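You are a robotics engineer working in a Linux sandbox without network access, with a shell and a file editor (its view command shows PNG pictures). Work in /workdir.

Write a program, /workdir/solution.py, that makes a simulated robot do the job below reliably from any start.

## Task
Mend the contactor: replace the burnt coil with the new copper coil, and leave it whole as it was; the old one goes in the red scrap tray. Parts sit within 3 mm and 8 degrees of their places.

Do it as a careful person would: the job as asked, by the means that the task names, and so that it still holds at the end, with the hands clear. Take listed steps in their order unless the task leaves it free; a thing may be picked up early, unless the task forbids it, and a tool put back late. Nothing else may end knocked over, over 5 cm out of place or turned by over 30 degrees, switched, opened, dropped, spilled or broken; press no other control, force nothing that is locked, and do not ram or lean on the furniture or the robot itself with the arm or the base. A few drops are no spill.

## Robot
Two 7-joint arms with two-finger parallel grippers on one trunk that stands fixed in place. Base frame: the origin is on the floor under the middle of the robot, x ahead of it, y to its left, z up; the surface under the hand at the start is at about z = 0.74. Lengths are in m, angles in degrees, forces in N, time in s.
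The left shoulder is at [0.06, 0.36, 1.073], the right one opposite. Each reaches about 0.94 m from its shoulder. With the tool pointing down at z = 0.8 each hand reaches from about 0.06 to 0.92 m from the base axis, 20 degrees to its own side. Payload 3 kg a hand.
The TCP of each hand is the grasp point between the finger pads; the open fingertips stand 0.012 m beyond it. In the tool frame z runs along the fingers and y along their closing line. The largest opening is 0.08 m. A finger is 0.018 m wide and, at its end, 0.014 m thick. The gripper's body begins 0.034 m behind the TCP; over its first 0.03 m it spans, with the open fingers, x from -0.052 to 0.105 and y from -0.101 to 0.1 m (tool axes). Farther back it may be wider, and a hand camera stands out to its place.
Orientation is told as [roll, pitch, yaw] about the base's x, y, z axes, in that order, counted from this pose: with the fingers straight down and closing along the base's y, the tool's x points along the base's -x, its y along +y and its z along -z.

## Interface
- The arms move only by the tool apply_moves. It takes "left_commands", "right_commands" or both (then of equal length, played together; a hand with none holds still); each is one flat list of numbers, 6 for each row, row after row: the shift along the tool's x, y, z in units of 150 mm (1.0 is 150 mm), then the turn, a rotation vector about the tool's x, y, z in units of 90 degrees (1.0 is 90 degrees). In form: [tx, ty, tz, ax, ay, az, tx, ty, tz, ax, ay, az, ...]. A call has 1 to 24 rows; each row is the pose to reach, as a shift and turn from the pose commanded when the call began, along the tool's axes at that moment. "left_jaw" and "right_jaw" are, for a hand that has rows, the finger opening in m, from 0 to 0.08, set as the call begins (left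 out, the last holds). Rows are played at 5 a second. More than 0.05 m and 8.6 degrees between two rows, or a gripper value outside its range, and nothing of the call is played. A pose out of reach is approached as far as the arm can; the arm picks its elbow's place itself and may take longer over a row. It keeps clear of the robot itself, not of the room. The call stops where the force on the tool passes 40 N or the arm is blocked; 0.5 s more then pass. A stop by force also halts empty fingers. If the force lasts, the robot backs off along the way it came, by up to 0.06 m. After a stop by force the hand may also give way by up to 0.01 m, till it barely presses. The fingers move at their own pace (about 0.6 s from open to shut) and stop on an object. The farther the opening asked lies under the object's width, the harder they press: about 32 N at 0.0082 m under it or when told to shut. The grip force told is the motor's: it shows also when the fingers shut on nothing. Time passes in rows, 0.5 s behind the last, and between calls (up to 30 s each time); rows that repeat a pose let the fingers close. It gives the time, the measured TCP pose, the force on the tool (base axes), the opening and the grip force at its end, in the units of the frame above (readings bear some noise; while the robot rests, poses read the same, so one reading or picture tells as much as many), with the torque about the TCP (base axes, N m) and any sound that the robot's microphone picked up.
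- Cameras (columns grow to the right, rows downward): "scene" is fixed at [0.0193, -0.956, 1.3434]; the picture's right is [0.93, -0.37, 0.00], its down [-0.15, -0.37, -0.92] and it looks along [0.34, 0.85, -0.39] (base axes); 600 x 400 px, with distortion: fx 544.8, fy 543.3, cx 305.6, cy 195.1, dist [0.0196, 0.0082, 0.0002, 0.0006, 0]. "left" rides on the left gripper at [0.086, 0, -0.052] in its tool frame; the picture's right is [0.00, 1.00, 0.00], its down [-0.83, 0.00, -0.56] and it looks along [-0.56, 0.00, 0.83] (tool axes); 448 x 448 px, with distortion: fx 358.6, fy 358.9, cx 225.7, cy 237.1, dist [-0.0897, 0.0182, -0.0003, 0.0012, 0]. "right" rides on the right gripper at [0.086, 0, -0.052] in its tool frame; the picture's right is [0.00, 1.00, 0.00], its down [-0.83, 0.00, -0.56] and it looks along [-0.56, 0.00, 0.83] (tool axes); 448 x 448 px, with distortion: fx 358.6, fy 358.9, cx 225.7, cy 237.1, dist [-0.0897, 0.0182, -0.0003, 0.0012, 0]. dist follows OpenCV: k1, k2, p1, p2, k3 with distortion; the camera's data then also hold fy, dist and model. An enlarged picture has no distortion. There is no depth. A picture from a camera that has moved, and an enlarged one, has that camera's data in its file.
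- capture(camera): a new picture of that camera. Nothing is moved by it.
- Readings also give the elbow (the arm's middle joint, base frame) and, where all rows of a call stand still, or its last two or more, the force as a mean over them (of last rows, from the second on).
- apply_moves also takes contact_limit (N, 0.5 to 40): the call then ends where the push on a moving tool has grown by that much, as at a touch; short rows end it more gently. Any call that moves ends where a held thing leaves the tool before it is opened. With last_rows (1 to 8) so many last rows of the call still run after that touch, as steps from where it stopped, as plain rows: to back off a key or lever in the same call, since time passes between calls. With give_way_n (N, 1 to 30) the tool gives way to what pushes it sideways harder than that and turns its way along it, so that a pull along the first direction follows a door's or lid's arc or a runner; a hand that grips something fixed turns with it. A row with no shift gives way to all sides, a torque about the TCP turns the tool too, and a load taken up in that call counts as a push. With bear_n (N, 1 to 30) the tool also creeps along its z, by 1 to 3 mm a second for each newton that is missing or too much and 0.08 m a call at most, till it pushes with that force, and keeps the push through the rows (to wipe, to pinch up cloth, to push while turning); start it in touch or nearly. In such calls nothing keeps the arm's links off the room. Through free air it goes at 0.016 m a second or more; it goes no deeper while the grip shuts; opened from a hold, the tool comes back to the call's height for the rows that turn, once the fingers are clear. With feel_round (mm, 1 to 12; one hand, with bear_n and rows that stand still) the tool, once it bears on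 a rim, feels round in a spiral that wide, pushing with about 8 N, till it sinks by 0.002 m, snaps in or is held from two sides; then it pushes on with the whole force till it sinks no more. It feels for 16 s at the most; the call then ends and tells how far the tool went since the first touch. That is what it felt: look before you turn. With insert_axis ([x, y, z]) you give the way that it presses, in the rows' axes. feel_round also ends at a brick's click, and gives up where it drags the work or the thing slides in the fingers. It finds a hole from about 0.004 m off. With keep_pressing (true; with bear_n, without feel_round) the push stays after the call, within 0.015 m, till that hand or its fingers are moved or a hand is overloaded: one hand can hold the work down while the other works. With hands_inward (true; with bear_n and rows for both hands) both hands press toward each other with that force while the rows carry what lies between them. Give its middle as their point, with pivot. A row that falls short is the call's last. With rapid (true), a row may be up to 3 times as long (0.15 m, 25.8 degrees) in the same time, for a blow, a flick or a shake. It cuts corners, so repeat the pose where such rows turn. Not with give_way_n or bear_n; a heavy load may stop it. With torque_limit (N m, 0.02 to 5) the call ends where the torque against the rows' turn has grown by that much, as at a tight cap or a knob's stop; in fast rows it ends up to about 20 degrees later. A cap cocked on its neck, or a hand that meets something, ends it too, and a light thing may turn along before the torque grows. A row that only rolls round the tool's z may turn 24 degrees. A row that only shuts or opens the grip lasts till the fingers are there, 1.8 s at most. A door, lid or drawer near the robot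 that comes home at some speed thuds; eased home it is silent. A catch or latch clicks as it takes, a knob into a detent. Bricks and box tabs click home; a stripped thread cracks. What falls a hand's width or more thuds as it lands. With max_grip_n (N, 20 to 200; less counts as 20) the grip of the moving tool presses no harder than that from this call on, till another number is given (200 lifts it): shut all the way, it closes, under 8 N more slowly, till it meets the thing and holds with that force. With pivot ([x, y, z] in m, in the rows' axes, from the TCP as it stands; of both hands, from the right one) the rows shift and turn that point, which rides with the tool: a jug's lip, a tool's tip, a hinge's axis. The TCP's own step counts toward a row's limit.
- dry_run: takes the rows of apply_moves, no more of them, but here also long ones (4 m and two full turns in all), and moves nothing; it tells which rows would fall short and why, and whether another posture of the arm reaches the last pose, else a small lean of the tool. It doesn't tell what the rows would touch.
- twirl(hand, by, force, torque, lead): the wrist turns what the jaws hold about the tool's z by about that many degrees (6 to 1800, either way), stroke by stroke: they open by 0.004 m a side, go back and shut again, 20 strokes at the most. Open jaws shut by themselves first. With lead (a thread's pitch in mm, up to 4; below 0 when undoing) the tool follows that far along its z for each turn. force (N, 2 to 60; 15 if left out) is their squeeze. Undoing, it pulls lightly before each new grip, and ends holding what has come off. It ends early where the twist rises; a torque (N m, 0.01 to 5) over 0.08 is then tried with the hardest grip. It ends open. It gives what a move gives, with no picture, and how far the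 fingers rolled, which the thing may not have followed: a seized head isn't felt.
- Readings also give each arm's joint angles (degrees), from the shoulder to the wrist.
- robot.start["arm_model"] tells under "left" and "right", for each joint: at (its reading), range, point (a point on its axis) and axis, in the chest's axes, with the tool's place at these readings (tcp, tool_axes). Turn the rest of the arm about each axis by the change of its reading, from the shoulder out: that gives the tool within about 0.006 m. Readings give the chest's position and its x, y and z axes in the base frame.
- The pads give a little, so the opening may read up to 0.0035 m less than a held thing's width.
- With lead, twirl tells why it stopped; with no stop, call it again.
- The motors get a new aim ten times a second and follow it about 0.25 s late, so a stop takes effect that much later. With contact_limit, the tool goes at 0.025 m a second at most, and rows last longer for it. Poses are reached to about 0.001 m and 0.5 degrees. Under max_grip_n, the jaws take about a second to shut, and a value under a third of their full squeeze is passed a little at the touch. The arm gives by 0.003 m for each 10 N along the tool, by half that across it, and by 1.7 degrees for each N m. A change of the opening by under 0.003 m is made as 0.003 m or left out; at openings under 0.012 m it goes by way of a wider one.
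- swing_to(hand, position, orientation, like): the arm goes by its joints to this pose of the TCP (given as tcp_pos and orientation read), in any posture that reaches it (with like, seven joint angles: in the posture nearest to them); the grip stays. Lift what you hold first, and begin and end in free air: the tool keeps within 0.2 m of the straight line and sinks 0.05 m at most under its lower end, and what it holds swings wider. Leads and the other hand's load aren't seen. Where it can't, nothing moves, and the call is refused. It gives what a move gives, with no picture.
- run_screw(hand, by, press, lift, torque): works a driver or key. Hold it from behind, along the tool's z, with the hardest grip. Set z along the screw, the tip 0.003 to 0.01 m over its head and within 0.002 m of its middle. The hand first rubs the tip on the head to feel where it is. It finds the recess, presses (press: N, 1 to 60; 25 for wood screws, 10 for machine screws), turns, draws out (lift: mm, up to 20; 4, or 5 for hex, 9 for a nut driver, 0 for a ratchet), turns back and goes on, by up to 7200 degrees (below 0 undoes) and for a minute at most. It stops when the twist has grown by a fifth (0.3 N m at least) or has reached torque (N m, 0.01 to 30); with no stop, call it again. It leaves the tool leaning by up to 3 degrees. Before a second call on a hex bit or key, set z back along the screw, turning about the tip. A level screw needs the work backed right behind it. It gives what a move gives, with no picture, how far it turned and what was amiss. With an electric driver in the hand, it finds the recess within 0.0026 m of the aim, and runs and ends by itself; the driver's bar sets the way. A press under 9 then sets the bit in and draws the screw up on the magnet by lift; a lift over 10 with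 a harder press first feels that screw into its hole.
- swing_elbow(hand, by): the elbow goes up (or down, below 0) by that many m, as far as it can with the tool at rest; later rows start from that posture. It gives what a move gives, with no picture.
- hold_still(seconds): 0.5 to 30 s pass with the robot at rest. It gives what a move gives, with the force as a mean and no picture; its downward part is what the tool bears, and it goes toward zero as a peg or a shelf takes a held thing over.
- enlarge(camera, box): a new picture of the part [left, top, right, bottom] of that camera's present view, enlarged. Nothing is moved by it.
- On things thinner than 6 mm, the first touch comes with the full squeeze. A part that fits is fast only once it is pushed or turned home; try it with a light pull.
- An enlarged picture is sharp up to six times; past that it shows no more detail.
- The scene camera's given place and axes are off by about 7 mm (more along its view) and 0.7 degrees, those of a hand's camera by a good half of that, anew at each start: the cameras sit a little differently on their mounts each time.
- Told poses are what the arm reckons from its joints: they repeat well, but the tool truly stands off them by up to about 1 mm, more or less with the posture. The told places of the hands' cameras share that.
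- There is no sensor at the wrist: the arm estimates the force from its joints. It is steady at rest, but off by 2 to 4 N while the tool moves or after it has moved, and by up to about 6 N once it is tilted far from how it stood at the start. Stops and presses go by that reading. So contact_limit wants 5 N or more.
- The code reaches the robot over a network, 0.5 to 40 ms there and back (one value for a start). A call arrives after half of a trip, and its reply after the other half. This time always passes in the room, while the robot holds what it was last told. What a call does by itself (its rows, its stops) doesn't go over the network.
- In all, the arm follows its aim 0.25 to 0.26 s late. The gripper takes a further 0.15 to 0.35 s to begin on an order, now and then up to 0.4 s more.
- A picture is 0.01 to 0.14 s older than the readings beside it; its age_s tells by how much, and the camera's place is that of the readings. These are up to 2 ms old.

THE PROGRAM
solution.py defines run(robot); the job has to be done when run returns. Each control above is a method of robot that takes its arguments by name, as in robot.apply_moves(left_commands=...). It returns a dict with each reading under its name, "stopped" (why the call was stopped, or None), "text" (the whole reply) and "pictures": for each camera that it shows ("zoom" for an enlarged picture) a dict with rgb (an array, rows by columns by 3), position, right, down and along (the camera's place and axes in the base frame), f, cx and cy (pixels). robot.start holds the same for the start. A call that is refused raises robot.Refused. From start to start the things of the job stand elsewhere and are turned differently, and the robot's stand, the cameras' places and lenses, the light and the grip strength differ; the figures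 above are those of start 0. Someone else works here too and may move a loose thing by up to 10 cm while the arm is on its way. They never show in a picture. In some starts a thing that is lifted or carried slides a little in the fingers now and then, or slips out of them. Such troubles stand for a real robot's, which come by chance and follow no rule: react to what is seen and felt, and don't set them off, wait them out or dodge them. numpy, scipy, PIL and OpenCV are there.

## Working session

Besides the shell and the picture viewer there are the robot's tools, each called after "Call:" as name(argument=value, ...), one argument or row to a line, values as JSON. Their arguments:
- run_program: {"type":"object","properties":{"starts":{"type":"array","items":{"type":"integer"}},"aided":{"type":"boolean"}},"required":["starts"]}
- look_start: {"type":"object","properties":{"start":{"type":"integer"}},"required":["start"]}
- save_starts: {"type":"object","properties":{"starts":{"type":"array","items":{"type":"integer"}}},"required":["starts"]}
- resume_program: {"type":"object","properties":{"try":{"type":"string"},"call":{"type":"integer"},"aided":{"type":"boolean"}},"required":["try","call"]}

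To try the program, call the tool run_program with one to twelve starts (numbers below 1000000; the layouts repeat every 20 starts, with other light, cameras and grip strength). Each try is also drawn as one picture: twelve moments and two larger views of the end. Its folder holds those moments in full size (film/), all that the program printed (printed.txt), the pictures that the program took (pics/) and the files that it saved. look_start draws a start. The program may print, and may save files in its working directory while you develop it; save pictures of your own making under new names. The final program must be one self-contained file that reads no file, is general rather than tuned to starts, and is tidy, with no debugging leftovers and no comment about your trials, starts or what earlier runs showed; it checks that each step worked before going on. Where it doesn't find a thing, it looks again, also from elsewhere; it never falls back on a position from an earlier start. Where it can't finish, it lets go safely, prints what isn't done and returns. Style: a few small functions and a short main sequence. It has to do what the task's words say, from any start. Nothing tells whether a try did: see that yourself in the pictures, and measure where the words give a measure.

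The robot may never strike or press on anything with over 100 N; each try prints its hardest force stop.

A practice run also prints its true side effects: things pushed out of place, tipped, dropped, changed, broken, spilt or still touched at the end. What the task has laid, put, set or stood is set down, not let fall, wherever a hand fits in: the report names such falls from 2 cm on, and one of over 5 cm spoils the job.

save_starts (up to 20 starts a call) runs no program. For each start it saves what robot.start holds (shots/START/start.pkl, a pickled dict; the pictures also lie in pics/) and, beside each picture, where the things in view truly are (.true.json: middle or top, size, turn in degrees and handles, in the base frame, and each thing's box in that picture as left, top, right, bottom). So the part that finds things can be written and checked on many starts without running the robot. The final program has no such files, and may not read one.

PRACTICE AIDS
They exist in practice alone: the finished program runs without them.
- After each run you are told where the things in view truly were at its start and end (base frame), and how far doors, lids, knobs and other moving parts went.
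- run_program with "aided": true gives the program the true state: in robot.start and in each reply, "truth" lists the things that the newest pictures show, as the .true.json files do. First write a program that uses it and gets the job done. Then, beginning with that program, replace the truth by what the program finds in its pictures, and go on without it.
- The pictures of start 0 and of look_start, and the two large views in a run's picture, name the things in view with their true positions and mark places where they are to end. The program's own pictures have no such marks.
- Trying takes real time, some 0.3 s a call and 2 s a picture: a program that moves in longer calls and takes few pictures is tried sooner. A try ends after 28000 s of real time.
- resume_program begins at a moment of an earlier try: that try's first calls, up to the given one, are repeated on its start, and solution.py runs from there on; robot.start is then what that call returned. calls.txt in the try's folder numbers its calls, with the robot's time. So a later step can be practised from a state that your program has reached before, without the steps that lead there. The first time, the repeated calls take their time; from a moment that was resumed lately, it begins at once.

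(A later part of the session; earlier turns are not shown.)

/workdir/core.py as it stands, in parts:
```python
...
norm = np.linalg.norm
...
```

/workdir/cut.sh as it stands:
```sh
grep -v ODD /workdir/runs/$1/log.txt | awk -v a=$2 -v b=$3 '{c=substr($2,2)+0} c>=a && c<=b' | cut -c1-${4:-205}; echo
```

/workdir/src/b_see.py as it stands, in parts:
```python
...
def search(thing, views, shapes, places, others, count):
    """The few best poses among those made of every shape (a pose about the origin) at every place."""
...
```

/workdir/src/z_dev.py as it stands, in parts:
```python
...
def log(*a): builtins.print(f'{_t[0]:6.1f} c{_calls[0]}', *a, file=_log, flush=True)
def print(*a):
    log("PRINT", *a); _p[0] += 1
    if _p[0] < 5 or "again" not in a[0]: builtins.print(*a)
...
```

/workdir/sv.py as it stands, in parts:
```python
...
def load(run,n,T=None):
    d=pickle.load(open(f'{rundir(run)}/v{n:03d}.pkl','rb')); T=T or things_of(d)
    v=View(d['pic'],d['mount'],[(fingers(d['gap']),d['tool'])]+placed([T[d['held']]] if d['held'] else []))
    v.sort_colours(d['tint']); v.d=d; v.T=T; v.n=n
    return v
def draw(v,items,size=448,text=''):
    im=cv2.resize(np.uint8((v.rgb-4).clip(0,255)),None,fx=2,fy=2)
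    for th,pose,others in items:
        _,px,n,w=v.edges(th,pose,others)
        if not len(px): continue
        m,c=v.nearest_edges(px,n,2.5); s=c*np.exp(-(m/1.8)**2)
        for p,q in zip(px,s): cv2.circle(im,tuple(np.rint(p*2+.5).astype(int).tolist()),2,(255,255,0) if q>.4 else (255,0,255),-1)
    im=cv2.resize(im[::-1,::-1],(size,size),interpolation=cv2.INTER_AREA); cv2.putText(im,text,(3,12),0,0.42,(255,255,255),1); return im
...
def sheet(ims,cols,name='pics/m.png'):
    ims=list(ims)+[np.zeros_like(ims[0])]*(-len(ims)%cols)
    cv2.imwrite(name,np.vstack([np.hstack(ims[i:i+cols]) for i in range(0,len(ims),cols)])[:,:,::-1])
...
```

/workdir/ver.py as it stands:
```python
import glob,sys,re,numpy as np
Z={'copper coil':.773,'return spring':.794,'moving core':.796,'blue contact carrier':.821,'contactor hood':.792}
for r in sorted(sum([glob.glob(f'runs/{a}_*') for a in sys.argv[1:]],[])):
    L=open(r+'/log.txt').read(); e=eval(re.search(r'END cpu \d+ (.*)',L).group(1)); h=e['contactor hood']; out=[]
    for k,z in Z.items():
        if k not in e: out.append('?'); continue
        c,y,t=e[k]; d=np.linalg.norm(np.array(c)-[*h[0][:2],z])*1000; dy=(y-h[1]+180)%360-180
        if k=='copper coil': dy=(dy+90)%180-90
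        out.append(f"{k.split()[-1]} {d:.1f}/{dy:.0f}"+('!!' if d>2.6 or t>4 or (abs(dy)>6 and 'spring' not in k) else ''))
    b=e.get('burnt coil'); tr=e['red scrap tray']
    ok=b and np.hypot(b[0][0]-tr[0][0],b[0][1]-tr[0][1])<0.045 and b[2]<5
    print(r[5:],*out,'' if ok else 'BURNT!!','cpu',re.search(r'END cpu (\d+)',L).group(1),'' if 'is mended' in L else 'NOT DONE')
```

Call:
run_program(
  starts=[53,55,58,62,63,64,65,66,67,68,69,70],
  aided=true,
)

```text
start 53: the program ran to its end; ended at 583 s after 308 calls; force stops 0; side effects: none; picture: runs/024_start53/film.png
truly, at the start (base frame, m): copper coil middle [0.559, 0.185, 0.754], turned 23.0 degrees; blue contact carrier middle [0.49, 0.08, 0.821], turned -90.0 degrees; contactor hood middle [0.49, 0.08, 0.792], turned -90.0 degrees; red scrap tray top [0.45, -0.101, 0.744], turned -111.0 degrees; red scrap tray middle [0.45, -0.101, 0.755], turned -111.0 degrees; leaflet middle [0.793, -0.037, 0.873], turned -69.0 degrees
truly, at the end (base frame, m): copper coil middle [0.489, 0.081, 0.773], turned 90.0 degrees; blue contact carrier middle [0.489, 0.081, 0.821], turned -90.0 degrees; contactor hood middle [0.49, 0.08, 0.792], turned -90.0 degrees; burnt coil middle [0.45, -0.101, 0.758], turned -90.0 degrees; red scrap tray top [0.45, -0.101, 0.744], turned -111.0 degrees; red scrap tray middle [0.45, -0.101, 0.755], turned -111.0 degrees; leaflet middle [0.793, -0.037, 0.873], turned -69.0 degrees
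Trying again: the hood is not in the fingers.
Trying again: the core is not in the fingers.
Trying again: the spring is not where it was.
The contactor is mended and the burnt coil is in the scrap tray.

start 55: the program ran to its end; ended at 485 s after 279 calls; force stops 0; side effects: none; picture: runs/024_start55/film.png
truly, at the start (base frame, m): copper coil middle [0.367, 0.185, 0.754], turned -152.0 degrees; blue contact carrier middle [0.44, 0.08, 0.821], turned -90.0 degrees; contactor hood middle [0.44, 0.08, 0.792], turned -90.0 degrees; red scrap tray top [0.453, -0.081, 0.744], turned -124.0 degrees; red scrap tray middle [0.453, -0.081, 0.755], turned -124.0 degrees; leaflet middle [0.662, 0.098, 0.873], turned -89.0 degrees
truly, at the end (base frame, m): copper coil middle [0.44, 0.08, 0.773], turned 90.0 degrees; blue contact carrier middle [0.441, 0.08, 0.821], turned -90.0 degrees; contactor hood middle [0.44, 0.08, 0.792], turned -90.0 degrees; burnt coil middle [0.453, -0.079, 0.758], turned -89.0 degrees; red scrap tray top [0.453, -0.081, 0.744], turned -124.0 degrees; red scrap tray middle [0.453, -0.081, 0.755], turned -124.0 degrees; leaflet middle [0.662, 0.098, 0.873], turned -89.0 degrees
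Trying again: the new coil is not in the fingers.
The contactor is mended and the burnt coil is in the scrap tray.

start 58: the program ran to its end; ended at 475 s after 288 calls; force stops 0; side effects: none; picture: runs/024_start58/film.png
truly, at the start (base frame, m): copper coil middle [0.554, 0.146, 0.754], turned 37.0 degrees; blue contact carrier middle [0.44, 0.13, 0.821], turned -90.0 degrees; contactor hood middle [0.44, 0.13, 0.792], turned -90.0 degrees; red scrap tray top [0.506, -0.011, 0.744], turned 16.0 degrees; red scrap tray middle [0.506, -0.011, 0.755], turned 16.0 degrees; leaflet middle [0.719, 0.187, 0.873], turned -88.0 degrees
truly, at the end (base frame, m): copper coil middle [0.441, 0.13, 0.773], turned -90.0 degrees; blue contact carrier middle [0.44, 0.131, 0.821], turned -90.0 degrees; contactor hood middle [0.44, 0.13, 0.792], turned -90.0 degrees; burnt coil middle [0.507, -0.01, 0.758], turned -90.0 degrees; red scrap tray top [0.506, -0.011, 0.744], turned 16.0 degrees; red scrap tray middle [0.506, -0.011, 0.755], turned 16.0 degrees; leaflet middle [0.719, 0.187, 0.873], turned -88.0 degrees
Trying again: the new coil is not in the fingers.
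Trying again: the arm fell short.
The contactor is mended and the burnt coil is in the scrap tray.

start 62: the program ran to its end; ended at 389 s after 236 calls; force stops 0; side effects: none; picture: runs/024_start62/film.png
truly, at the start (base frame, m): copper coil middle [0.521, 0.175, 0.754], turned -84.0 degrees; contactor hood middle [0.49, 0.08, 0.792], turned -90.0 degrees; red scrap tray top [0.551, -0.21, 0.744], turned -78.0 degrees; red scrap tray middle [0.551, -0.21, 0.755], turned -78.0 degrees; leaflet middle [0.792, -0.001, 0.873], turned -76.0 degrees
truly, at the end (base frame, m): copper coil middle [0.49, 0.08, 0.773], turned -89.0 degrees; contactor hood middle [0.49, 0.08, 0.792], turned -90.0 degrees; burnt coil middle [0.552, -0.21, 0.758], turned -90.0 degrees; red scrap tray top [0.551, -0.21, 0.744], turned -78.0 degrees; red scrap tray middle [0.551, -0.21, 0.755], turned -78.0 degrees; leaflet middle [0.792, -0.001, 0.873], turned -76.0 degrees
Trying again: the hood is not in the fingers.
The contactor is mended and the burnt coil is in the scrap tray.

start 63: the program ran to its end; ended at 742 s after 330 calls; force stops 0; side effects: none; picture: runs/024_start63/film.png
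truly, at the start (base frame, m): copper coil middle [0.58, 0.188, 0.754], turned -12.0 degrees; blue contact carrier middle [0.49, 0.13, 0.821], turned -90.0 degrees; contactor hood middle [0.49, 0.13, 0.792], turned -90.0 degrees; red scrap tray top [0.457, -0.115, 0.744], turned -64.0 degrees; red scrap tray middle [0.457, -0.115, 0.755], turned -64.0 degrees; leaflet middle [0.732, 0.205, 0.873], turned -85.0 degrees
truly, at the end (base frame, m): copper coil middle [0.58, 0.188, 0.754], turned -12.0 degrees; moving core middle [0.565, 0.011, 0.757], turned -89.0 degrees; blue contact carrier middle [0.385, 0.025, 0.754], turned -90.0 degrees; contactor hood middle [0.491, 0.211, 0.786], turned 90.0 degrees; burnt coil middle [0.49, 0.131, 0.773], turned -90.0 degrees; red scrap tray top [0.457, -0.115, 0.744], turned -64.0 degrees; leaflet middle [0.732, 0.205, 0.873], turned -85.0 degrees; red scrap tray middle [0.457, -0.115, 0.755], turned -64.0 degrees
Trying again: the hood is not in the fingers.
Trying again: the burnt coil is not where it was.
Trying again: the burnt coil is not where it was.
Trying again: the burnt coil is not where it was.

start 64: the program ran to its end; ended at 421 s after 247 calls; force stops 0; side effects: none; picture: runs/024_start64/film.png
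truly, at the start (base frame, m): copper coil middle [0.392, 0.095, 0.754], turned -67.0 degrees; blue contact carrier middle [0.49, 0.13, 0.821], turned -90.0 degrees; contactor hood middle [0.49, 0.13, 0.792], turned -90.0 degrees; red scrap tray top [0.486, -0.135, 0.744], turned -106.0 degrees; leaflet middle [0.758, 0.049, 0.873], turned -88.0 degrees; red scrap tray middle [0.486, -0.135, 0.755], turned -106.0 degrees
truly, at the end (base frame, m): blue contact carrier middle [0.49, 0.131, 0.821], turned -90.0 degrees; contactor hood middle [0.49, 0.13, 0.792], turned -90.0 degrees; burnt coil middle [0.486, -0.134, 0.758], turned -90.0 degrees; red scrap tray top [0.486, -0.135, 0.744], turned -106.0 degrees; red scrap tray middle [0.486, -0.135, 0.755], turned -106.0 degrees; leaflet middle [0.758, 0.049, 0.873], turned -88.0 degrees
Trying again: the new coil is not in the fingers.
Trying again: the new coil is not in the fingers.
The contactor is mended and the burnt coil is in the scrap tray.

start 65: the program ran to its end; ended at 422 s after 261 calls; force stops 0; side effects: none; picture: runs/024_start65/film.png
truly, at the start (base frame, m): copper coil middle [0.481, 0.052, 0.754], turned -30.0 degrees; blue contact carrier middle [0.573, 0.12, 0.821], turned -45.0 degrees; contactor hood middle [0.573, 0.12, 0.792], turned -45.0 degrees; red scrap tray top [0.656, -0.113, 0.744], turned -32.0 degrees; red scrap tray middle [0.656, -0.113, 0.755], turned -32.0 degrees
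truly, at the end (base frame, m): copper coil middle [0.573, 0.121, 0.773], turned 135.0 degrees; blue contact carrier middle [0.572, 0.121, 0.821], turned -45.0 degrees; contactor hood middle [0.573, 0.12, 0.792], turned -45.0 degrees; burnt coil middle [0.656, -0.112, 0.758], turned -43.0 degrees; red scrap tray top [0.656, -0.113, 0.744], turned -32.0 degrees; red scrap tray middle [0.656, -0.113, 0.755], turned -32.0 degrees; leaflet middle [0.856, 0.273, 0.873], turned -27.0 degrees
Trying again: the burnt coil is not in the fingers.
Trying again: the burnt coil is not in the fingers.
The contactor is mended and the burnt coil is in the scrap tray.

start 66: the program ran to its end; ended at 319 s after 201 calls; force stops 0; side effects: none; picture: runs/024_start66/film.png
truly, at the start (base frame, m): copper coil middle [0.548, -0.139, 0.754], turned -49.0 degrees; contactor hood middle [0.49, 0.03, 0.792], turned -90.0 degrees; red scrap tray top [0.422, -0.151, 0.744], turned -87.0 degrees; red scrap tray middle [0.422, -0.151, 0.755], turned -87.0 degrees; leaflet middle [0.785, -0.039, 0.873], turned -93.0 degrees
truly, at the end (base frame, m): return spring middle [0.503, -0.071, 0.753], turned 73.0 degrees; moving core middle [0.486, -0.067, 0.75], turned 81.0 degrees; blue contact carrier middle [0.421, -0.065, 0.752], turned 90.0 degrees; contactor hood middle [0.49, 0.03, 0.792], turned -90.0 degrees; burnt coil middle [0.422, -0.153, 0.758], turned -91.0 degrees; red scrap tray top [0.422, -0.153, 0.744], turned -88.0 degrees; red scrap tray middle [0.422, -0.153, 0.755], turned -88.0 degrees; leaflet middle [0.785, -0.039, 0.873], turned -93.0 degrees
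Trying again: the spring is not in the fingers.
The contactor is mended and the burnt coil is in the scrap tray.

start 67: the program ran to its end; ended at 418 s after 240 calls; force stops 0; side effects: none; picture: runs/024_start67/film.png
truly, at the start (base frame, m): copper coil middle [0.601, 0.071, 0.754], turned 96.0 degrees; blue contact carrier middle [0.49, 0.08, 0.821], turned -90.0 degrees; contactor hood middle [0.49, 0.08, 0.792], turned -90.0 degrees; red scrap tray top [0.395, -0.088, 0.744], turned -87.0 degrees; red scrap tray middle [0.395, -0.088, 0.755], turned -87.0 degrees; leaflet middle [0.79, -0.049, 0.873], turned -105.0 degrees
truly, at the end (base frame, m): copper coil middle [0.49, 0.08, 0.773], turned 90.0 degrees; blue contact carrier middle [0.49, 0.079, 0.821], turned -90.0 degrees; contactor hood middle [0.49, 0.08, 0.792], turned -90.0 degrees; burnt coil middle [0.395, -0.088, 0.758], turned -90.0 degrees; red scrap tray top [0.395, -0.088, 0.744], turned -87.0 degrees; red scrap tray middle [0.395, -0.088, 0.755], turned -87.0 degrees; leaflet middle [0.79, -0.049, 0.873], turned -105.0 degrees
Trying again: the hood is not in the fingers.
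The contactor is mended and the burnt coil is in the scrap tray.

start 68: the program ran to its end; ended at 411 s after 240 calls; force stops 0; side effects: none; picture: runs/024_start68/film.png
truly, at the start (base frame, m): copper coil middle [0.631, 0.038, 0.754], turned -80.0 degrees; blue contact carrier middle [0.54, 0.08, 0.821], turned -90.0 degrees; contactor hood middle [0.54, 0.08, 0.792], turned -90.0 degrees; red scrap tray top [0.458, -0.071, 0.744], turned -135.0 degrees; red scrap tray middle [0.458, -0.071, 0.755], turned -135.0 degrees; leaflet middle [0.84, 0.06, 0.873], turned -106.0 degrees
truly, at the end (base frame, m): copper coil middle [0.539, 0.081, 0.773], turned -90.0 degrees; blue contact carrier middle [0.54, 0.081, 0.821], turned -90.0 degrees; contactor hood middle [0.54, 0.08, 0.792], turned -90.0 degrees; burnt coil middle [0.457, -0.071, 0.758], turned -91.0 degrees; red scrap tray top [0.458, -0.071, 0.744], turned -135.0 degrees; red scrap tray middle [0.458, -0.071, 0.755], turned -135.0 degrees; leaflet middle [0.84, 0.06, 0.873], turned -106.0 degrees
Trying again: the hood is not in the fingers.
The contactor is mended and the burnt coil is in the scrap tray.

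start 69: the program ran to its end; ended at 429 s after 247 calls; force stops 0; side effects: none; picture: runs/024_start69/film.png
truly, at the start (base frame, m): copper coil middle [0.462, 0.043, 0.754], turned -71.0 degrees; blue contact carrier middle [0.573, 0.12, 0.821], turned -45.0 degrees; contactor hood middle [0.573, 0.12, 0.792], turned -45.0 degrees; red scrap tray top [0.747, -0.053, 0.744], turned -54.0 degrees; red scrap tray middle [0.747, -0.053, 0.755], turned -54.0 degrees; leaflet middle [0.763, 0.372, 0.873], turned -61.0 degrees
truly, at the end (base frame, m): copper coil middle [0.573, 0.121, 0.773], turned -45.0 degrees; blue contact carrier middle [0.572, 0.121, 0.821], turned -45.0 degrees; contactor hood middle [0.573, 0.12, 0.792], turned -45.0 degrees; burnt coil middle [0.742, -0.045, 0.758], turned -45.0 degrees; red scrap tray top [0.747, -0.053, 0.744], turned -54.0 degrees; red scrap tray middle [0.747, -0.053, 0.755], turned -54.0 degrees; leaflet middle [0.763, 0.372, 0.873], turned -61.0 degrees
Trying again: the carrier is not in the fingers.
The contactor is mended and the burnt coil is in the scrap tray.

start 70: the program ran to its end; ended at 373 s after 224 calls; force stops 0; side effects: none; picture: runs/024_start70/film.png
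truly, at the start (base frame, m): copper coil middle [0.564, -0.164, 0.754], turned 163.0 degrees; blue contact carrier middle [0.54, 0.03, 0.821], turned -90.0 degrees; contactor hood middle [0.54, 0.03, 0.792], turned -90.0 degrees; red scrap tray top [0.455, -0.169, 0.744], turned 86.0 degrees; red scrap tray middle [0.455, -0.169, 0.755], turned 86.0 degrees
truly, at the end (base frame, m): blue contact carrier middle [0.54, 0.029, 0.821], turned -90.0 degrees; contactor hood middle [0.54, 0.03, 0.792], turned -90.0 degrees; burnt coil middle [0.453, -0.169, 0.758], turned -90.0 degrees; red scrap tray top [0.455, -0.169, 0.744], turned 86.0 degrees; red scrap tray middle [0.455, -0.169, 0.755], turned 86.0 degrees; leaflet middle [0.83, -0.083, 0.873], turned -102.0 degrees
Trying again: the carrier is not in the fingers.
Trying again: the core is not in the fingers.
The contactor is mended and the burnt coil is in the scrap tray.
```

```bash
cd /workdir; python ver.py 024; grep -vE "txt" runs/024_start66/log.txt | awk '/DROP|not in the f/{f=1} f' | cut -c1-185 | head -42
```

```text
024_start53 coil 1.4/0 spring 1.4/13 core 1.4/0 carrier 1.4/0 hood 0.0/0  cpu 87 
024_start55 coil 0.0/0 spring 1.0/0 core 1.0/0 carrier 1.0/0 hood 0.0/0  cpu 52 
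024_start58 coil 1.0/0 spring 1.0/0 core 1.0/0 carrier 1.0/0 hood 0.0/0  cpu 35 
024_start62 coil 0.0/1 spring 2.0/0 core 1.0/1 carrier 1.4/1 hood 0.0/0  cpu 35 
024_start63 coil 93.9/78!! spring 158.0/120!! core 216.8/-179!! carrier 224.3/-180!! hood 6.0/0!! BURNT!! cpu 311 NOT DONE
024_start64 coil 0.0/0 spring 0.0/4 core 0.0/0 carrier 1.0/0 hood 0.0/0  cpu 35 
024_start65 coil 1.0/0 spring 0.0/0 core 1.0/0 carrier 1.4/0 hood 0.0/0  cpu 34 
024_start66 coil 1.0/-1 spring 109.8/163!! core 107.4/171!! carrier 136.2/-180!! hood 0.0/0  cpu 26 
024_start67 coil 0.0/0 spring 1.4/0 core 1.0/0 carrier 1.0/0 hood 0.0/0  cpu 57 
024_start68 coil 1.4/0 spring 1.0/-1 core 1.0/0 carrier 1.0/0 hood 0.0/0  cpu 45 
024_start69 coil 1.0/0 spring 1.0/0 core 1.0/0 carrier 1.4/0 hood 0.0/0  cpu 51 
024_start70 coil 0.0/0 spring 1.0/0 core 0.0/0 carrier 1.0/0 hood 0.0/0  cpu 36 
 134.2 c81 PRINT DROP spring [466.0, 20.5, 809.3] yaw 84.1 tilt 0.1 from base 26
 136.3 c82 PRINT Trying again: the spring is not in the fingers.
 137.7 c83 FIND spring
 150.1 c90   inspect v27 [0.364 0.016 0.747] 1 38 0.67 [364.0, 15.8, 747.0] yaw 108.0 tilt 0.0 | err [0.0, -0.2, 0.0] true yaw -106.0 tilt 0
 150.1 c90   found spring [364.0, 15.8, 747.0] yaw 108.0 tilt 0.0 | err [0.0, -0.2, 0.0] true yaw -106.0 tilt 0
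 150.1 c90 FIND burnt coil
 162.9 c97   inspect v30 [0.49  0.03  0.773] 1 93 0.71 [489.6, 30.0, 773.1] yaw 90.0 tilt 0.0 | err [-0.4, 0.0, 0.1] true yaw -90.0 tilt 0
 162.9 c97   found burnt coil [489.6, 30.0, 773.1] yaw 90.0 tilt 0.0 | err [-0.4, 0.0, 0.1] true yaw -90.0 tilt 0
 162.9 c97 PLAN burnt coil tray -> tray cost 0.0 [422.9, -151.2, 757.9] yaw 90.0 tilt 0.0 cpu 21
 166.3 c99   follow v31 burnt coil  1 46 0.75 d [0.1 0.  0. ] [489.7, 30.1, 773.2] yaw 90.1 tilt 0.0 | err [-0.3, 0.1, 0.2] true yaw -90.0 tilt 0
 169.8 c102   follow v32 burnt coil  1 30 0.71 d [-0.3 -0.5  0. ] [489.4, 29.6, 773.2] yaw 89.9 tilt 0.0 | err [-0.6, -0.4, 0.2] true yaw -90.0 tilt 0
 177.2 c106   follow v33 burnt coil HELD 1 46 0.74 d [-0.2  0.8 -0.1] [421.9, -150.6, 769.5] yaw 89.9 tilt 0.2 | err [-0.1, 0.4, 0.5] true yaw -90.0 tilt 0
 177.2 c106   follow v33 scrap tray  1 37 0.73 d [-0.5 -0.3 -0.1] [422.4, -151.5, 754.3] yaw -87.1 tilt 0.0 | err [0.4, -0.5, -0.7] true yaw -87.0 tilt 0
 179.9 c108   lower short 0.7 xy [-0.1 -0.1] [422.3, -151.6, 758.4] yaw 89.9 tilt 0.1 | err [0.3, 0.4, 0.4] true yaw -90.0 tilt 0
 184.8 c112   follow v34 burnt coil  1 79 0.8 d [-0.4 -0.6  0.1] [421.9, -152.3, 757.8] yaw 89.7 tilt 0.0 | err [-0.1, -0.3, -0.2] true yaw -90.0 tilt 0
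 184.8 c112 PLAN new coil seat -> seat cost 0.0 [489.9, 29.8, 773.0] yaw 90.0 tilt 0.0 cpu 22
 192.9 c116   follow v35 new coil  1 82 0.81 d [0.2 0.4 0.1] [548.3, -138.7, 754.1] yaw -49.3 tilt 0.0 | err [0.3, 0.3, 0.1] true yaw -49.0 tilt 0
 196.1 c119   follow v36 new coil  1 57 0.86 d [-0.4  0.2  0.1] [548.0, -138.5, 754.3] yaw -49.3 tilt 0.0 | err [-0.0, 0.5, 0.3] true yaw -49.0 tilt 0
 206.0 c124   follow v37 new coil HELD 1 55 0.83 d [-0.7  1.  -0.1] [489.3, 30.5, 800.2] yaw 90.3 tilt 0.1 | err [-0.7, -0.5, 0.2] true yaw 90.0 tilt 0
 209.5 c126   lower short 0.3 xy [0.  0.2] [489.9, 30.0, 773.3] yaw 90.3 tilt 0.1 | err [-0.1, 0.0, 0.3] true yaw 90.0 tilt 0
 214.6 c130   follow v38 new coil  1 57 0.83 d [ 0.2 -0.6  0.1] [490.1, 29.5, 773.1] yaw 89.8 tilt 0.0 | err [0.1, -0.5, 0.1] true yaw 90.0 tilt 0
 214.6 c130 PLAN spring seat -> seat cost 0.0 [489.9, 29.8, 794.0] yaw 90.0 tilt 0.0 cpu 23
 219.2 c133   follow v39 spring  1 19 0.67 d [ 0.2  0.1 -0. ] [364.3, 15.9, 747.0] yaw 108.0 tilt 0.0 | err [0.3, -0.1, 0.0] true yaw -106.0 tilt 0
 222.5 c136   follow v40 spring  1 18 0.74 d [-0.   0.1  0. ] [364.2, 16.0, 747.0] yaw 108.0 tilt 0.0 | err [0.2, 0.0, 0.0] true yaw -106.0 tilt 0
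 229.4 c140   follow v41 spring HELD 1 19 0.77 d [ 0.5  0.4 -0.2] [490.2, 30.7, 805.8] yaw 90.1 tilt 0.2 | err [0.2, 0.7, 0.8] true yaw -125.0 tilt 0
 232.1 c142   lower short 0.5 xy [ 0.2 -0.1] [490.1, 29.7, 794.5] yaw 90.1 tilt 0.2 | err [1.1, 0.7, 0.5] true yaw -125.0 tilt 0
 237.2 c146   follow v42 spring  1 12 0.66 d [-0.8 -0.7  0. ] [489.4, 29.0, 794.0] yaw 90.0 tilt 0.0 | err [0.4, 0.0, 0.0] true yaw -125.0 tilt 0
 237.2 c146 PLAN core seat -> seat cost 0.0 [490.0, 29.6, 796.0] yaw 90.0 tilt 0.0 cpu 23
 240.7 c148   follow v43 core  1 38 0.79 d [-0.2 -0.3 -0. ] [595.5, -59.5, 756.9] yaw 90.1 tilt 0.0 | err [0.5, 0.5, -0.1] true yaw -90.0 tilt 0
 244.1 c151   follow v44 core  1 36 0.85 d [-0.2 -0.4  0. ] [595.2, -59.8, 756.9] yaw 90.0 tilt 0.0 | err [0.2, 0.2, -0.1] true yaw -90.0 tilt 0
 250.9 c155   follow v45 core HELD 1 34 0.87 d [-0.4 -0.1  0. ] [489.6, 29.1, 829.8] yaw 89.9 tilt 0.0 | err [-0.4, -0.9, -0.2] true yaw -90.0 tilt 0
 254.9 c157   lower short -0.5 xy [-0.1  0.2] [489.9, 29.8, 795.5] yaw 89.9 tilt 0.0 | err [-0.1, -0.2, -0.5] true yaw -90.0 tilt 0
 259.9 c161   follow v46 core  1 28 0.84 d [-0.2  0.8 -0. ] [489.8, 30.7, 796.0] yaw 90.0 tilt 0.0 | err [-0.2, 0.7, -0.0] true yaw -90.0 tilt 0
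 259.9 c161 PLAN carrier seat -> seat cost 0.0 [489.8, 30.3, 821.0] yaw 90.0 tilt 0.0 cpu 24
 262.7 c163   follow v47 carrier  1 110 0.84 d [-0.2  0.1  0.1] [444.8, 165.0, 754.1] yaw 90.1 tilt 0.0 | err [-0.2, 0.0, 0.1] true yaw -90.0 tilt 0
 265.9 c166   follow v48 carrier  1 69 0.86 d [ 0.1  0.1 -0. ] [444.9, 165.1, 754.1] yaw 90.0 tilt 0.1 | err [-0.1, 0.1, 0.1] true yaw -90.0 tilt 0
 273.1 c170   follow v49 carrier HELD 1 64 0.84 d [-0.5 -0.  -0.1] [488.9, 30.3, 839.3] yaw 90.1 tilt 0.2 | err [-0.1, 0.3, 0.3] true yaw -90.0 tilt 0
 276.1 c172   lower short -0.0 xy [0.1 0.3] [490.0, 30.6, 821.0] yaw 90.1 tilt 0.2 | err [-0.0, 0.6, -0.0] true yaw -90.0 tilt 0
 281.1 c176   follow v50 carrier  1 76 0.87 d [ 0.2 -0.2  0. ] [490.2, 30.3, 821.0] yaw 90.0 tilt 0.1 | err [0.2, 0.3, 0.0] true yaw -90.0 tilt 0
 281.1 c176 PLAN hood seat -> seat cost 0.0 [489.9, 29.8, 792.0] yaw 90.0 tilt 0.0 cpu 25
 284.0 c178   follow v51 hood  1 145 0.87 d [-0.3  0.2  0.1] [595.1, 209.6, 780.0] yaw 90.2 tilt 0.1 | err [0.1, 0.6, 0.0] true yaw -90.0 tilt 0
 287.6 c181   follow v52 hood  1 62 0.84 d [-0.  -0.1 -0. ] [595.1, 209.5, 780.0] yaw 90.3 tilt 0.0 | err [0.1, 0.5, -0.0] true yaw -90.0 tilt 0
```

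View /workdir/runs/024_start66/film.png

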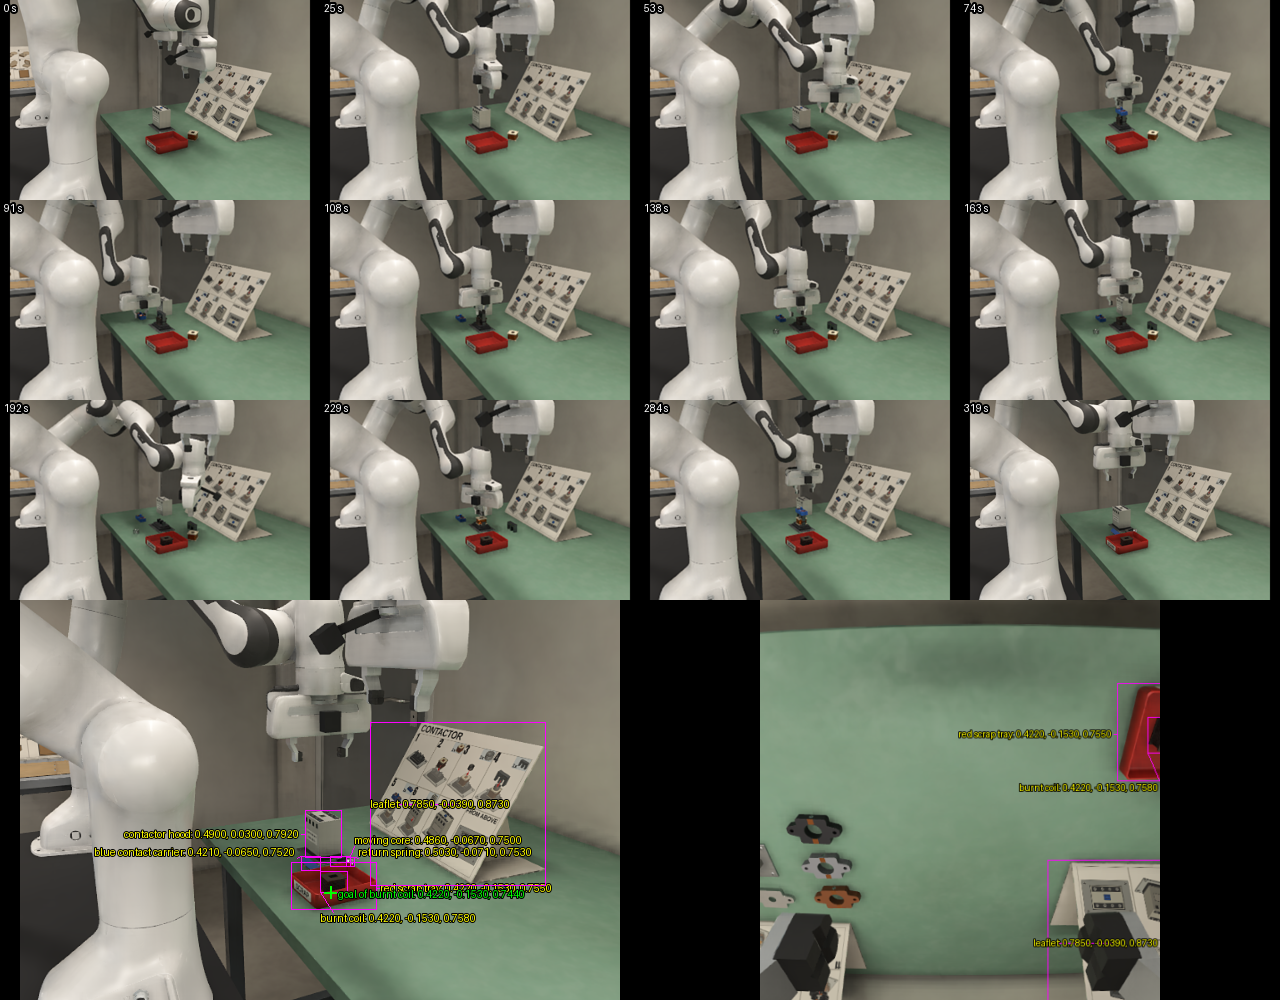

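```bash
cd /workdir; ./cut.sh 024_start66 181 201 | cut -c1-185; awk '$1>=182 && $1<=190' runs/024_start66/moves.txt | cut -c1-230; python sv.py runs/024_start66 53 54
```

```text
 287.6 c181   follow v52 hood  1 62 0.84 d [-0.  -0.1 -0. ] [595.1, 209.5, 780.0] yaw 90.3 tilt 0.0 | err [0.1, 0.5, -0.0] true yaw -90.0 tilt 0
 295.0 c185   follow v53 hood HELD 1 46 0.58 d [ -0.4   7.4 -12. ] [489.1, 36.8, 877.3] yaw 89.9 tilt 4.4 | err [1.1, -1.2, 1.3] true yaw -91.0 tilt 7
 302.7 c188   lower short 3.2 xy [ 1.1 -0.3] [491.0, 29.5, 795.2] yaw 90.0 tilt 0.6 | err [1.0, -0.5, 1.2] true yaw -91.0 tilt 1
 303.6 c190      truth moved blue contact carrier [0.49, 0.03, 0.821] -> [0.421, -0.065, 0.752] 90.0 137
 303.6 c190   follow v54 hood HELD 1 77 0.76 d [-0.5  0.5 -0.8] [490.5, 30.2, 797.7] yaw 89.6 tilt 0.4 | err [0.5, 0.2, 0.7] true yaw -91.0 tilt 1
 305.8 c192   lower short 2.0 xy [ 0.5 -0.2] [490.4, 29.6, 794.0] yaw 90.1 tilt 0.3 | err [0.4, 0.6, 1.0] true yaw -90.0 tilt 1
 309.2 c194      txt ['heard: snap'] [0.4905, 0.0249, 0.8287] 0.0537
 315.1 c198   follow v55 hood  1 89 0.84 d [-0.6  0.7 -0. ] [489.9, 30.3, 792.0] yaw 89.6 tilt 0.1 | err [-0.1, 0.3, -0.0] true yaw -90.0 tilt 0
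 318.0 c200      truth moved return spring [0.49, 0.03, 0.794] -> [0.503, -0.071, 0.753] 73.0 90
 318.0 c200      truth moved moving core [0.49, 0.03, 0.796] -> [0.486, -0.067, 0.75] 81.0 98
 318.0 c200   follow v56 scrap tray  1 112 0.81 d [ 0.8 -1.2  0. ] [423.3, -152.7, 754.3] yaw -88.1 tilt 0.1 | err [1.3, 0.3, -0.7] true yaw -88.0 tilt 0
 318.0 c200   follow v56 burnt coil  1 81 0.79 d [-0.2 -0.7  0. ] [421.8, -153.0, 757.9] yaw 89.3 tilt 0.0 | err [-0.2, 0.0, -0.1] true yaw -91.0 tilt 0
 318.0 c200 PRINT The contactor is mended and the burnt coil is in the scrap tray.
 319.4 c201 END cpu 26 {'copper coil': ([0.491, 0.03, 0.773], 89.0, 0), 'contactor hood': ([0.49, 0.03, 0.792], -90.0, 0), 'red scrap tray': ([0.422, -0.153, 0.755], -88.0, 0), 'blue co

182 290.1 {'max_grip_n': 40, 'left_jaw': 0.0} 7 [0.0, -0.0, 0.0, 0.0, 0.0, 0.0] [0.5949, 0.2096, 0.8029] [0.0, 0.1, -90.0] [-0.3, -0.3, 1.3] 0.0537 34.0 [-6.8, 29.9, 20.9, 124.5, -21.7, 29.1, -59.2] 1.3091 None
183 290.9 {} 1 [0.0, -0.0, -12.0, 0.0, 0.0, 0.0] [0.5948, 0.2098, 0.815] [-0.1, 0.1, -90.0] [-0.1, -1.4, -1.8] 0.0537 34.1 [-7.5, 28.2, 21.9, 125.0, -20.7, 30.3, -59.9] 1.3151 None
184 295.0 {} 18 [-179.3, -105.6, -95.2, 0.0, -0.1, 0.2] [0.4897, 0.0294, 0.9122] [-0.5, 0.3, -90.2] [-0.9, 4.0, 4.4] 0.0537 34.0 [4.0, 14.9, 33.6, 127.8, -12.4, 40.9, -43.9] 1.3609 None
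186 295.8 {} 1 [-4.8, 0.2, 0.0, -0.2, -4.1, 0.2] [0.4904, 0.0252, 0.9098] [0.2, -4.1, -90.3] [0.1, 0.3, -0.4] 0.0537 33.7 [2.2, 14.7, 34.9, 129.9, -8.9, 35.7, -47.2] 1.3611 None
187 301.1 {'contact_limit': 6} 24 [5.1, -0.2, 71.1, 0.0, 0.0, -0.0] [0.4902, 0.0247, 0.8385] [0.3, -4.0, -90.3] [1.2, 0.8, 0.0] 0.0537 33.7 [7.1, 24.3, 28.6, 129.6, -17.9, 27.4, -41.1] 1.331 None
188 302.7 {'contact_limit': 6} 5 [0.9, -0.0, 11.8, 0.0, -0.0, -0.0] [0.4909, 0.0249, 0.8306] [0.7, -4.3, -90.2] [0.6, -1.5, 0.5] 0.0537 34.3 [7.9, 25.3, 27.5, 129.7, -19.1, 25.8, -40.2] 1.3271 stopped in row 5 (left hand): the for
189 303.6 {} 2 [-0.3, 0.0, -4.0, 0.0, 0.0, 0.0] [0.4909, 0.0251, 0.834] [0.7, -4.3, -90.2] [1.1, -0.4, -2.0] 0.0537 33.8 [7.5, 24.8, 28.0, 129.7, -18.6, 26.3, -40.6] 1.329 None
```

View /workdir/pics/m.png

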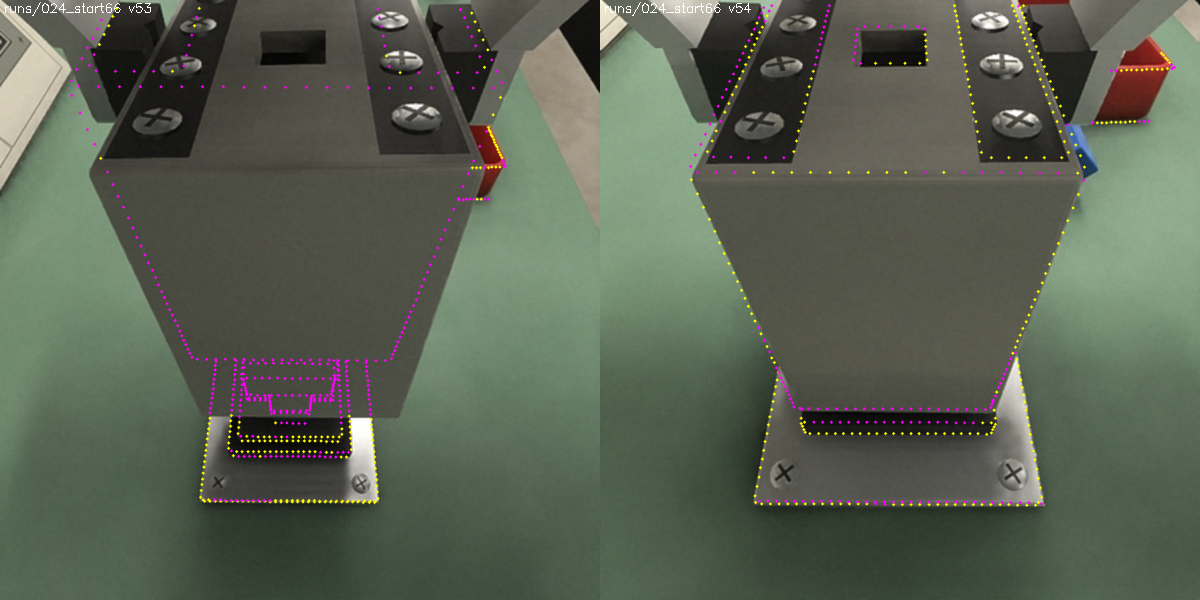

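```bash
cd /workdir; python - <<'EOF'
import re,glob,numpy as np
n=0
for f in sorted(glob.glob('runs/0[12]*/log.txt')):
    for l in open(f):
        m=re.search(r'follow v(\d+) (.*?) HELD \d -?\d+ ([\d.]+) d \[([^\]]*)\].*tilt ([\d.]+) \| err \[([^\]]*)\].*tilt (\d+)',l)
        if m:
            n+=1; d=np.array(m.group(4).split(),float); e=np.array(m.group(6).split(','),float)
            if (np.linalg.norm(d-e)>2.8 or 2<int(m.group(7))<45) : print(f.split('/')[1],'v'+m.group(1),m.group(2),'true shift',np.round(d-e,1),'tilt',m.group(7),'| fit err',e,m.group(5),m.group(3))
print(n)
EOF
```

```text
020_start47 v46 carrier true shift [  0.    0.2 -11.7] tilt 0 | fit err [-0.4  4.7  2.4] 4.8 0.52
020_start47 v47 carrier true shift [ 0.6 -4.6 -1.5] tilt 3 | fit err [-0.6 -0.8  0.2] 2.9 0.77
021_start41 v38 new coil true shift [ 0.9  2.8 -0.4] tilt 0 | fit err [-0.8 -0.7  0.2] 0.2 0.8
022_start52 v59 hood true shift [ -0.3   0.1 -11.6] tilt 0 | fit err [-0.3  0.2 -0.3] 0.5 0.87
022_start56 v21 core true shift [ 0.7  1.5 -2.4] tilt 1 | fit err [-1.1 -3.6 -2.4] 0.2 0.74
022_start58 v46 new coil true shift [-3.7  1.6  9.4] tilt 80 | fit err [ 4.1 -1.4 -9.4] 89.8 0.92
023_start50 v21 core true shift [-1.  -0.1 -4.8] tilt 1 | fit err [ 0.8 -1.2 -0.2] 0.9 0.9
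023_start50 v55 core true shift [-0.3  2.  -3.2] tilt 6 | fit err [ 0.2 -1.7  3. ] 0.3 0.93
024_start53 v39 spring true shift [ 0.4  0.  -3. ] tilt 0 | fit err [-0.7 -4.9 -3.9] 7.9 0.67
024_start58 v47 new coil true shift [-3.3  1.8 10.4] tilt 81 | fit err [  3.3  -1.8 -10.4] 90.0 0.91
024_start66 v53 hood true shift [ -1.5   8.6 -13.3] tilt 7 | fit err [ 1.1 -1.2  1.3] 4.4 0.58
840
```

```bash
cd /workdir; grep -vE "txt" runs/024_start63/log.txt | awk '/DROP|not in the f/{f=1} f' | grep -E "PRINT|found|PLAN|inspect|burnt" | cut -c1-175 | head -30;  python - <<'EOF'
from sv import *
ims=[]
for run,n in [('runs/020_start47',46),('runs/022_start56',21),('runs/024_start53',39),('runs/023_start50',21),('runs/022_start52',59),('runs/024_start63',15)]:
    v=load(run,n); h=v.T.get(v.d['held']); ims.append(draw(v,[(h,h.pose,[])] if h else [],448,f'{run} v{n}'))
sheet(ims,3)
EOF
```

```text
  69.2 c34 PRINT DROP hood [490.9, 144.9, 899.3] yaw 90.1 tilt 0.2 from base 14
  71.2 c35 PRINT Trying again: the hood is not in the fingers.
  84.2 c43   inspect v15 [0.491 0.145 0.899] 1 19 0.41 [488.5, 139.1, 780.6] yaw 142.6 tilt 91.5 | err [-2.5, -71.9, -5.4] true yaw 90.0 tilt 102
 102.3 c47   inspect v17 [0.492 0.226 0.788] 1 79 0.55 [490.5, 214.9, 785.5] yaw 89.6 tilt 73.3 | err [-0.5, 3.9, -0.5] true yaw 90.0 tilt 102
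 102.3 c47   found hood [490.5, 214.9, 785.5] yaw -90.4 tilt 73.3 | err [-0.5, 3.9, -0.5] true yaw 90.0 tilt 102
 129.7 c53   inspect v20 [0.49  0.132 0.821] 1 153 0.78 [490.1, 132.4, 821.0] yaw 90.2 tilt 0.0 | err [0.1, 1.4, -0.0] true yaw -90.0 tilt 0
 129.7 c53   found carrier [490.1, 132.4, 821.0] yaw 90.2 tilt 0.0 | err [0.1, 1.4, -0.0] true yaw -90.0 tilt 0
 129.7 c53 PLAN carrier bench -> bench cost 0.0 [385.2, 26.3, 754.0] yaw 90.2 tilt 0.0 cpu 49
 167.4 c75   inspect v27 [0.491 0.132 0.796] 1 75 0.81 [491.4, 132.1, 795.1] yaw 90.8 tilt 1.5 | err [0.4, 1.1, -0.9] true yaw -90.0 tilt 0
 167.4 c75   found core [491.4, 132.1, 795.1] yaw 90.8 tilt 1.5 | err [0.4, 1.1, -0.9] true yaw -90.0 tilt 0
 167.4 c75 PLAN core bench -> bench cost 0.0 [565.2, 11.3, 757.0] yaw 90.8 tilt 0.0 cpu 54
 202.6 c97   inspect v34 [0.491 0.132 0.794] 1 32 0.77 [490.6, 132.8, 794.0] yaw 90.2 tilt 0.0 | err [-0.4, 1.8, -0.0] true yaw -90.0 tilt 0
 202.6 c97   found spring [490.6, 132.8, 794.0] yaw 90.2 tilt 0.0 | err [-0.4, 1.8, -0.0] true yaw -90.0 tilt 0
 202.6 c97 PLAN spring bench -> bench cost 0.0 [535.2, 356.3, 747.0] yaw 30.2 tilt 0.0 cpu 57
 225.2 c112 FIND burnt coil
 238.1 c119   inspect v41 [0.491 0.132 0.773] 1 81 0.66 [490.4, 131.8, 772.8] yaw 90.5 tilt 0.0 | err [0.4, 0.8, -0.2] true yaw -90.0 tilt 0
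 238.1 c119   found burnt coil [490.4, 131.8, 772.8] yaw 90.5 tilt 0.0 | err [0.4, 0.8, -0.2] true yaw -90.0 tilt 0
 238.1 c119 PLAN burnt coil tray -> tray cost 0.0 [457.7, -113.1, 758.0] yaw 90.5 tilt 0.0 cpu 61
 242.9 c121   follow v42 burnt coil  1 30 0.65 d [-0.3  0.  -0.1] [490.1, 131.8, 772.7] yaw 90.3 tilt 0.0 | err [0.1, 0.8, -0.3] true yaw -90.0 tilt 0
 246.3 c124   follow v43 burnt coil  1 0 0.0 d [0. 0. 0.] [490.1, 131.8, 772.7] yaw 90.3 tilt 0.0 | err [0.1, 0.8, -0.3] true yaw -90.0 tilt 0
 246.3 c124 PRINT Trying again: the burnt coil is not where it was.
 247.4 c125 FIND burnt coil
 258.7 c132   inspect v46 [0.491 0.132 0.773] 1 75 0.63 [490.2, 131.9, 772.9] yaw 90.3 tilt 0.0 | err [0.2, 0.9, -0.1] true yaw -90.0 tilt 0
 258.7 c132   found burnt coil [490.2, 131.9, 772.9] yaw 90.3 tilt 0.0 | err [0.2, 0.9, -0.1] true yaw -90.0 tilt 0
 258.7 c132 PLAN burnt coil tray -> tray cost 0.0 [457.7, -113.1, 758.0] yaw 90.3 tilt 0.0 cpu 77
 275.2 c134   follow v47 burnt coil  1 29 0.64 d [ 0.1 -0.2 -0.1] [490.3, 131.7, 772.8] yaw 90.2 tilt 0.0 | err [0.3, 0.7, -0.2] true yaw -90.0 tilt 0
 278.5 c137   follow v48 burnt coil  1 0 0.0 d [0. 0. 0.] [490.3, 131.7, 772.8] yaw 90.2 tilt 0.0 | err [0.3, 0.7, -0.2] true yaw -90.0 tilt 0
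 278.5 c137 PRINT Trying again: the burnt coil is not where it was.
 279.5 c138 FIND burnt coil
 291.0 c145   inspect v51 [0.491 0.132 0.773] 1 65 0.6 [490.3, 132.0, 772.9] yaw 90.5 tilt 0.0 | err [0.3, 1.0, -0.1] true yaw -90.0 tilt 0
```

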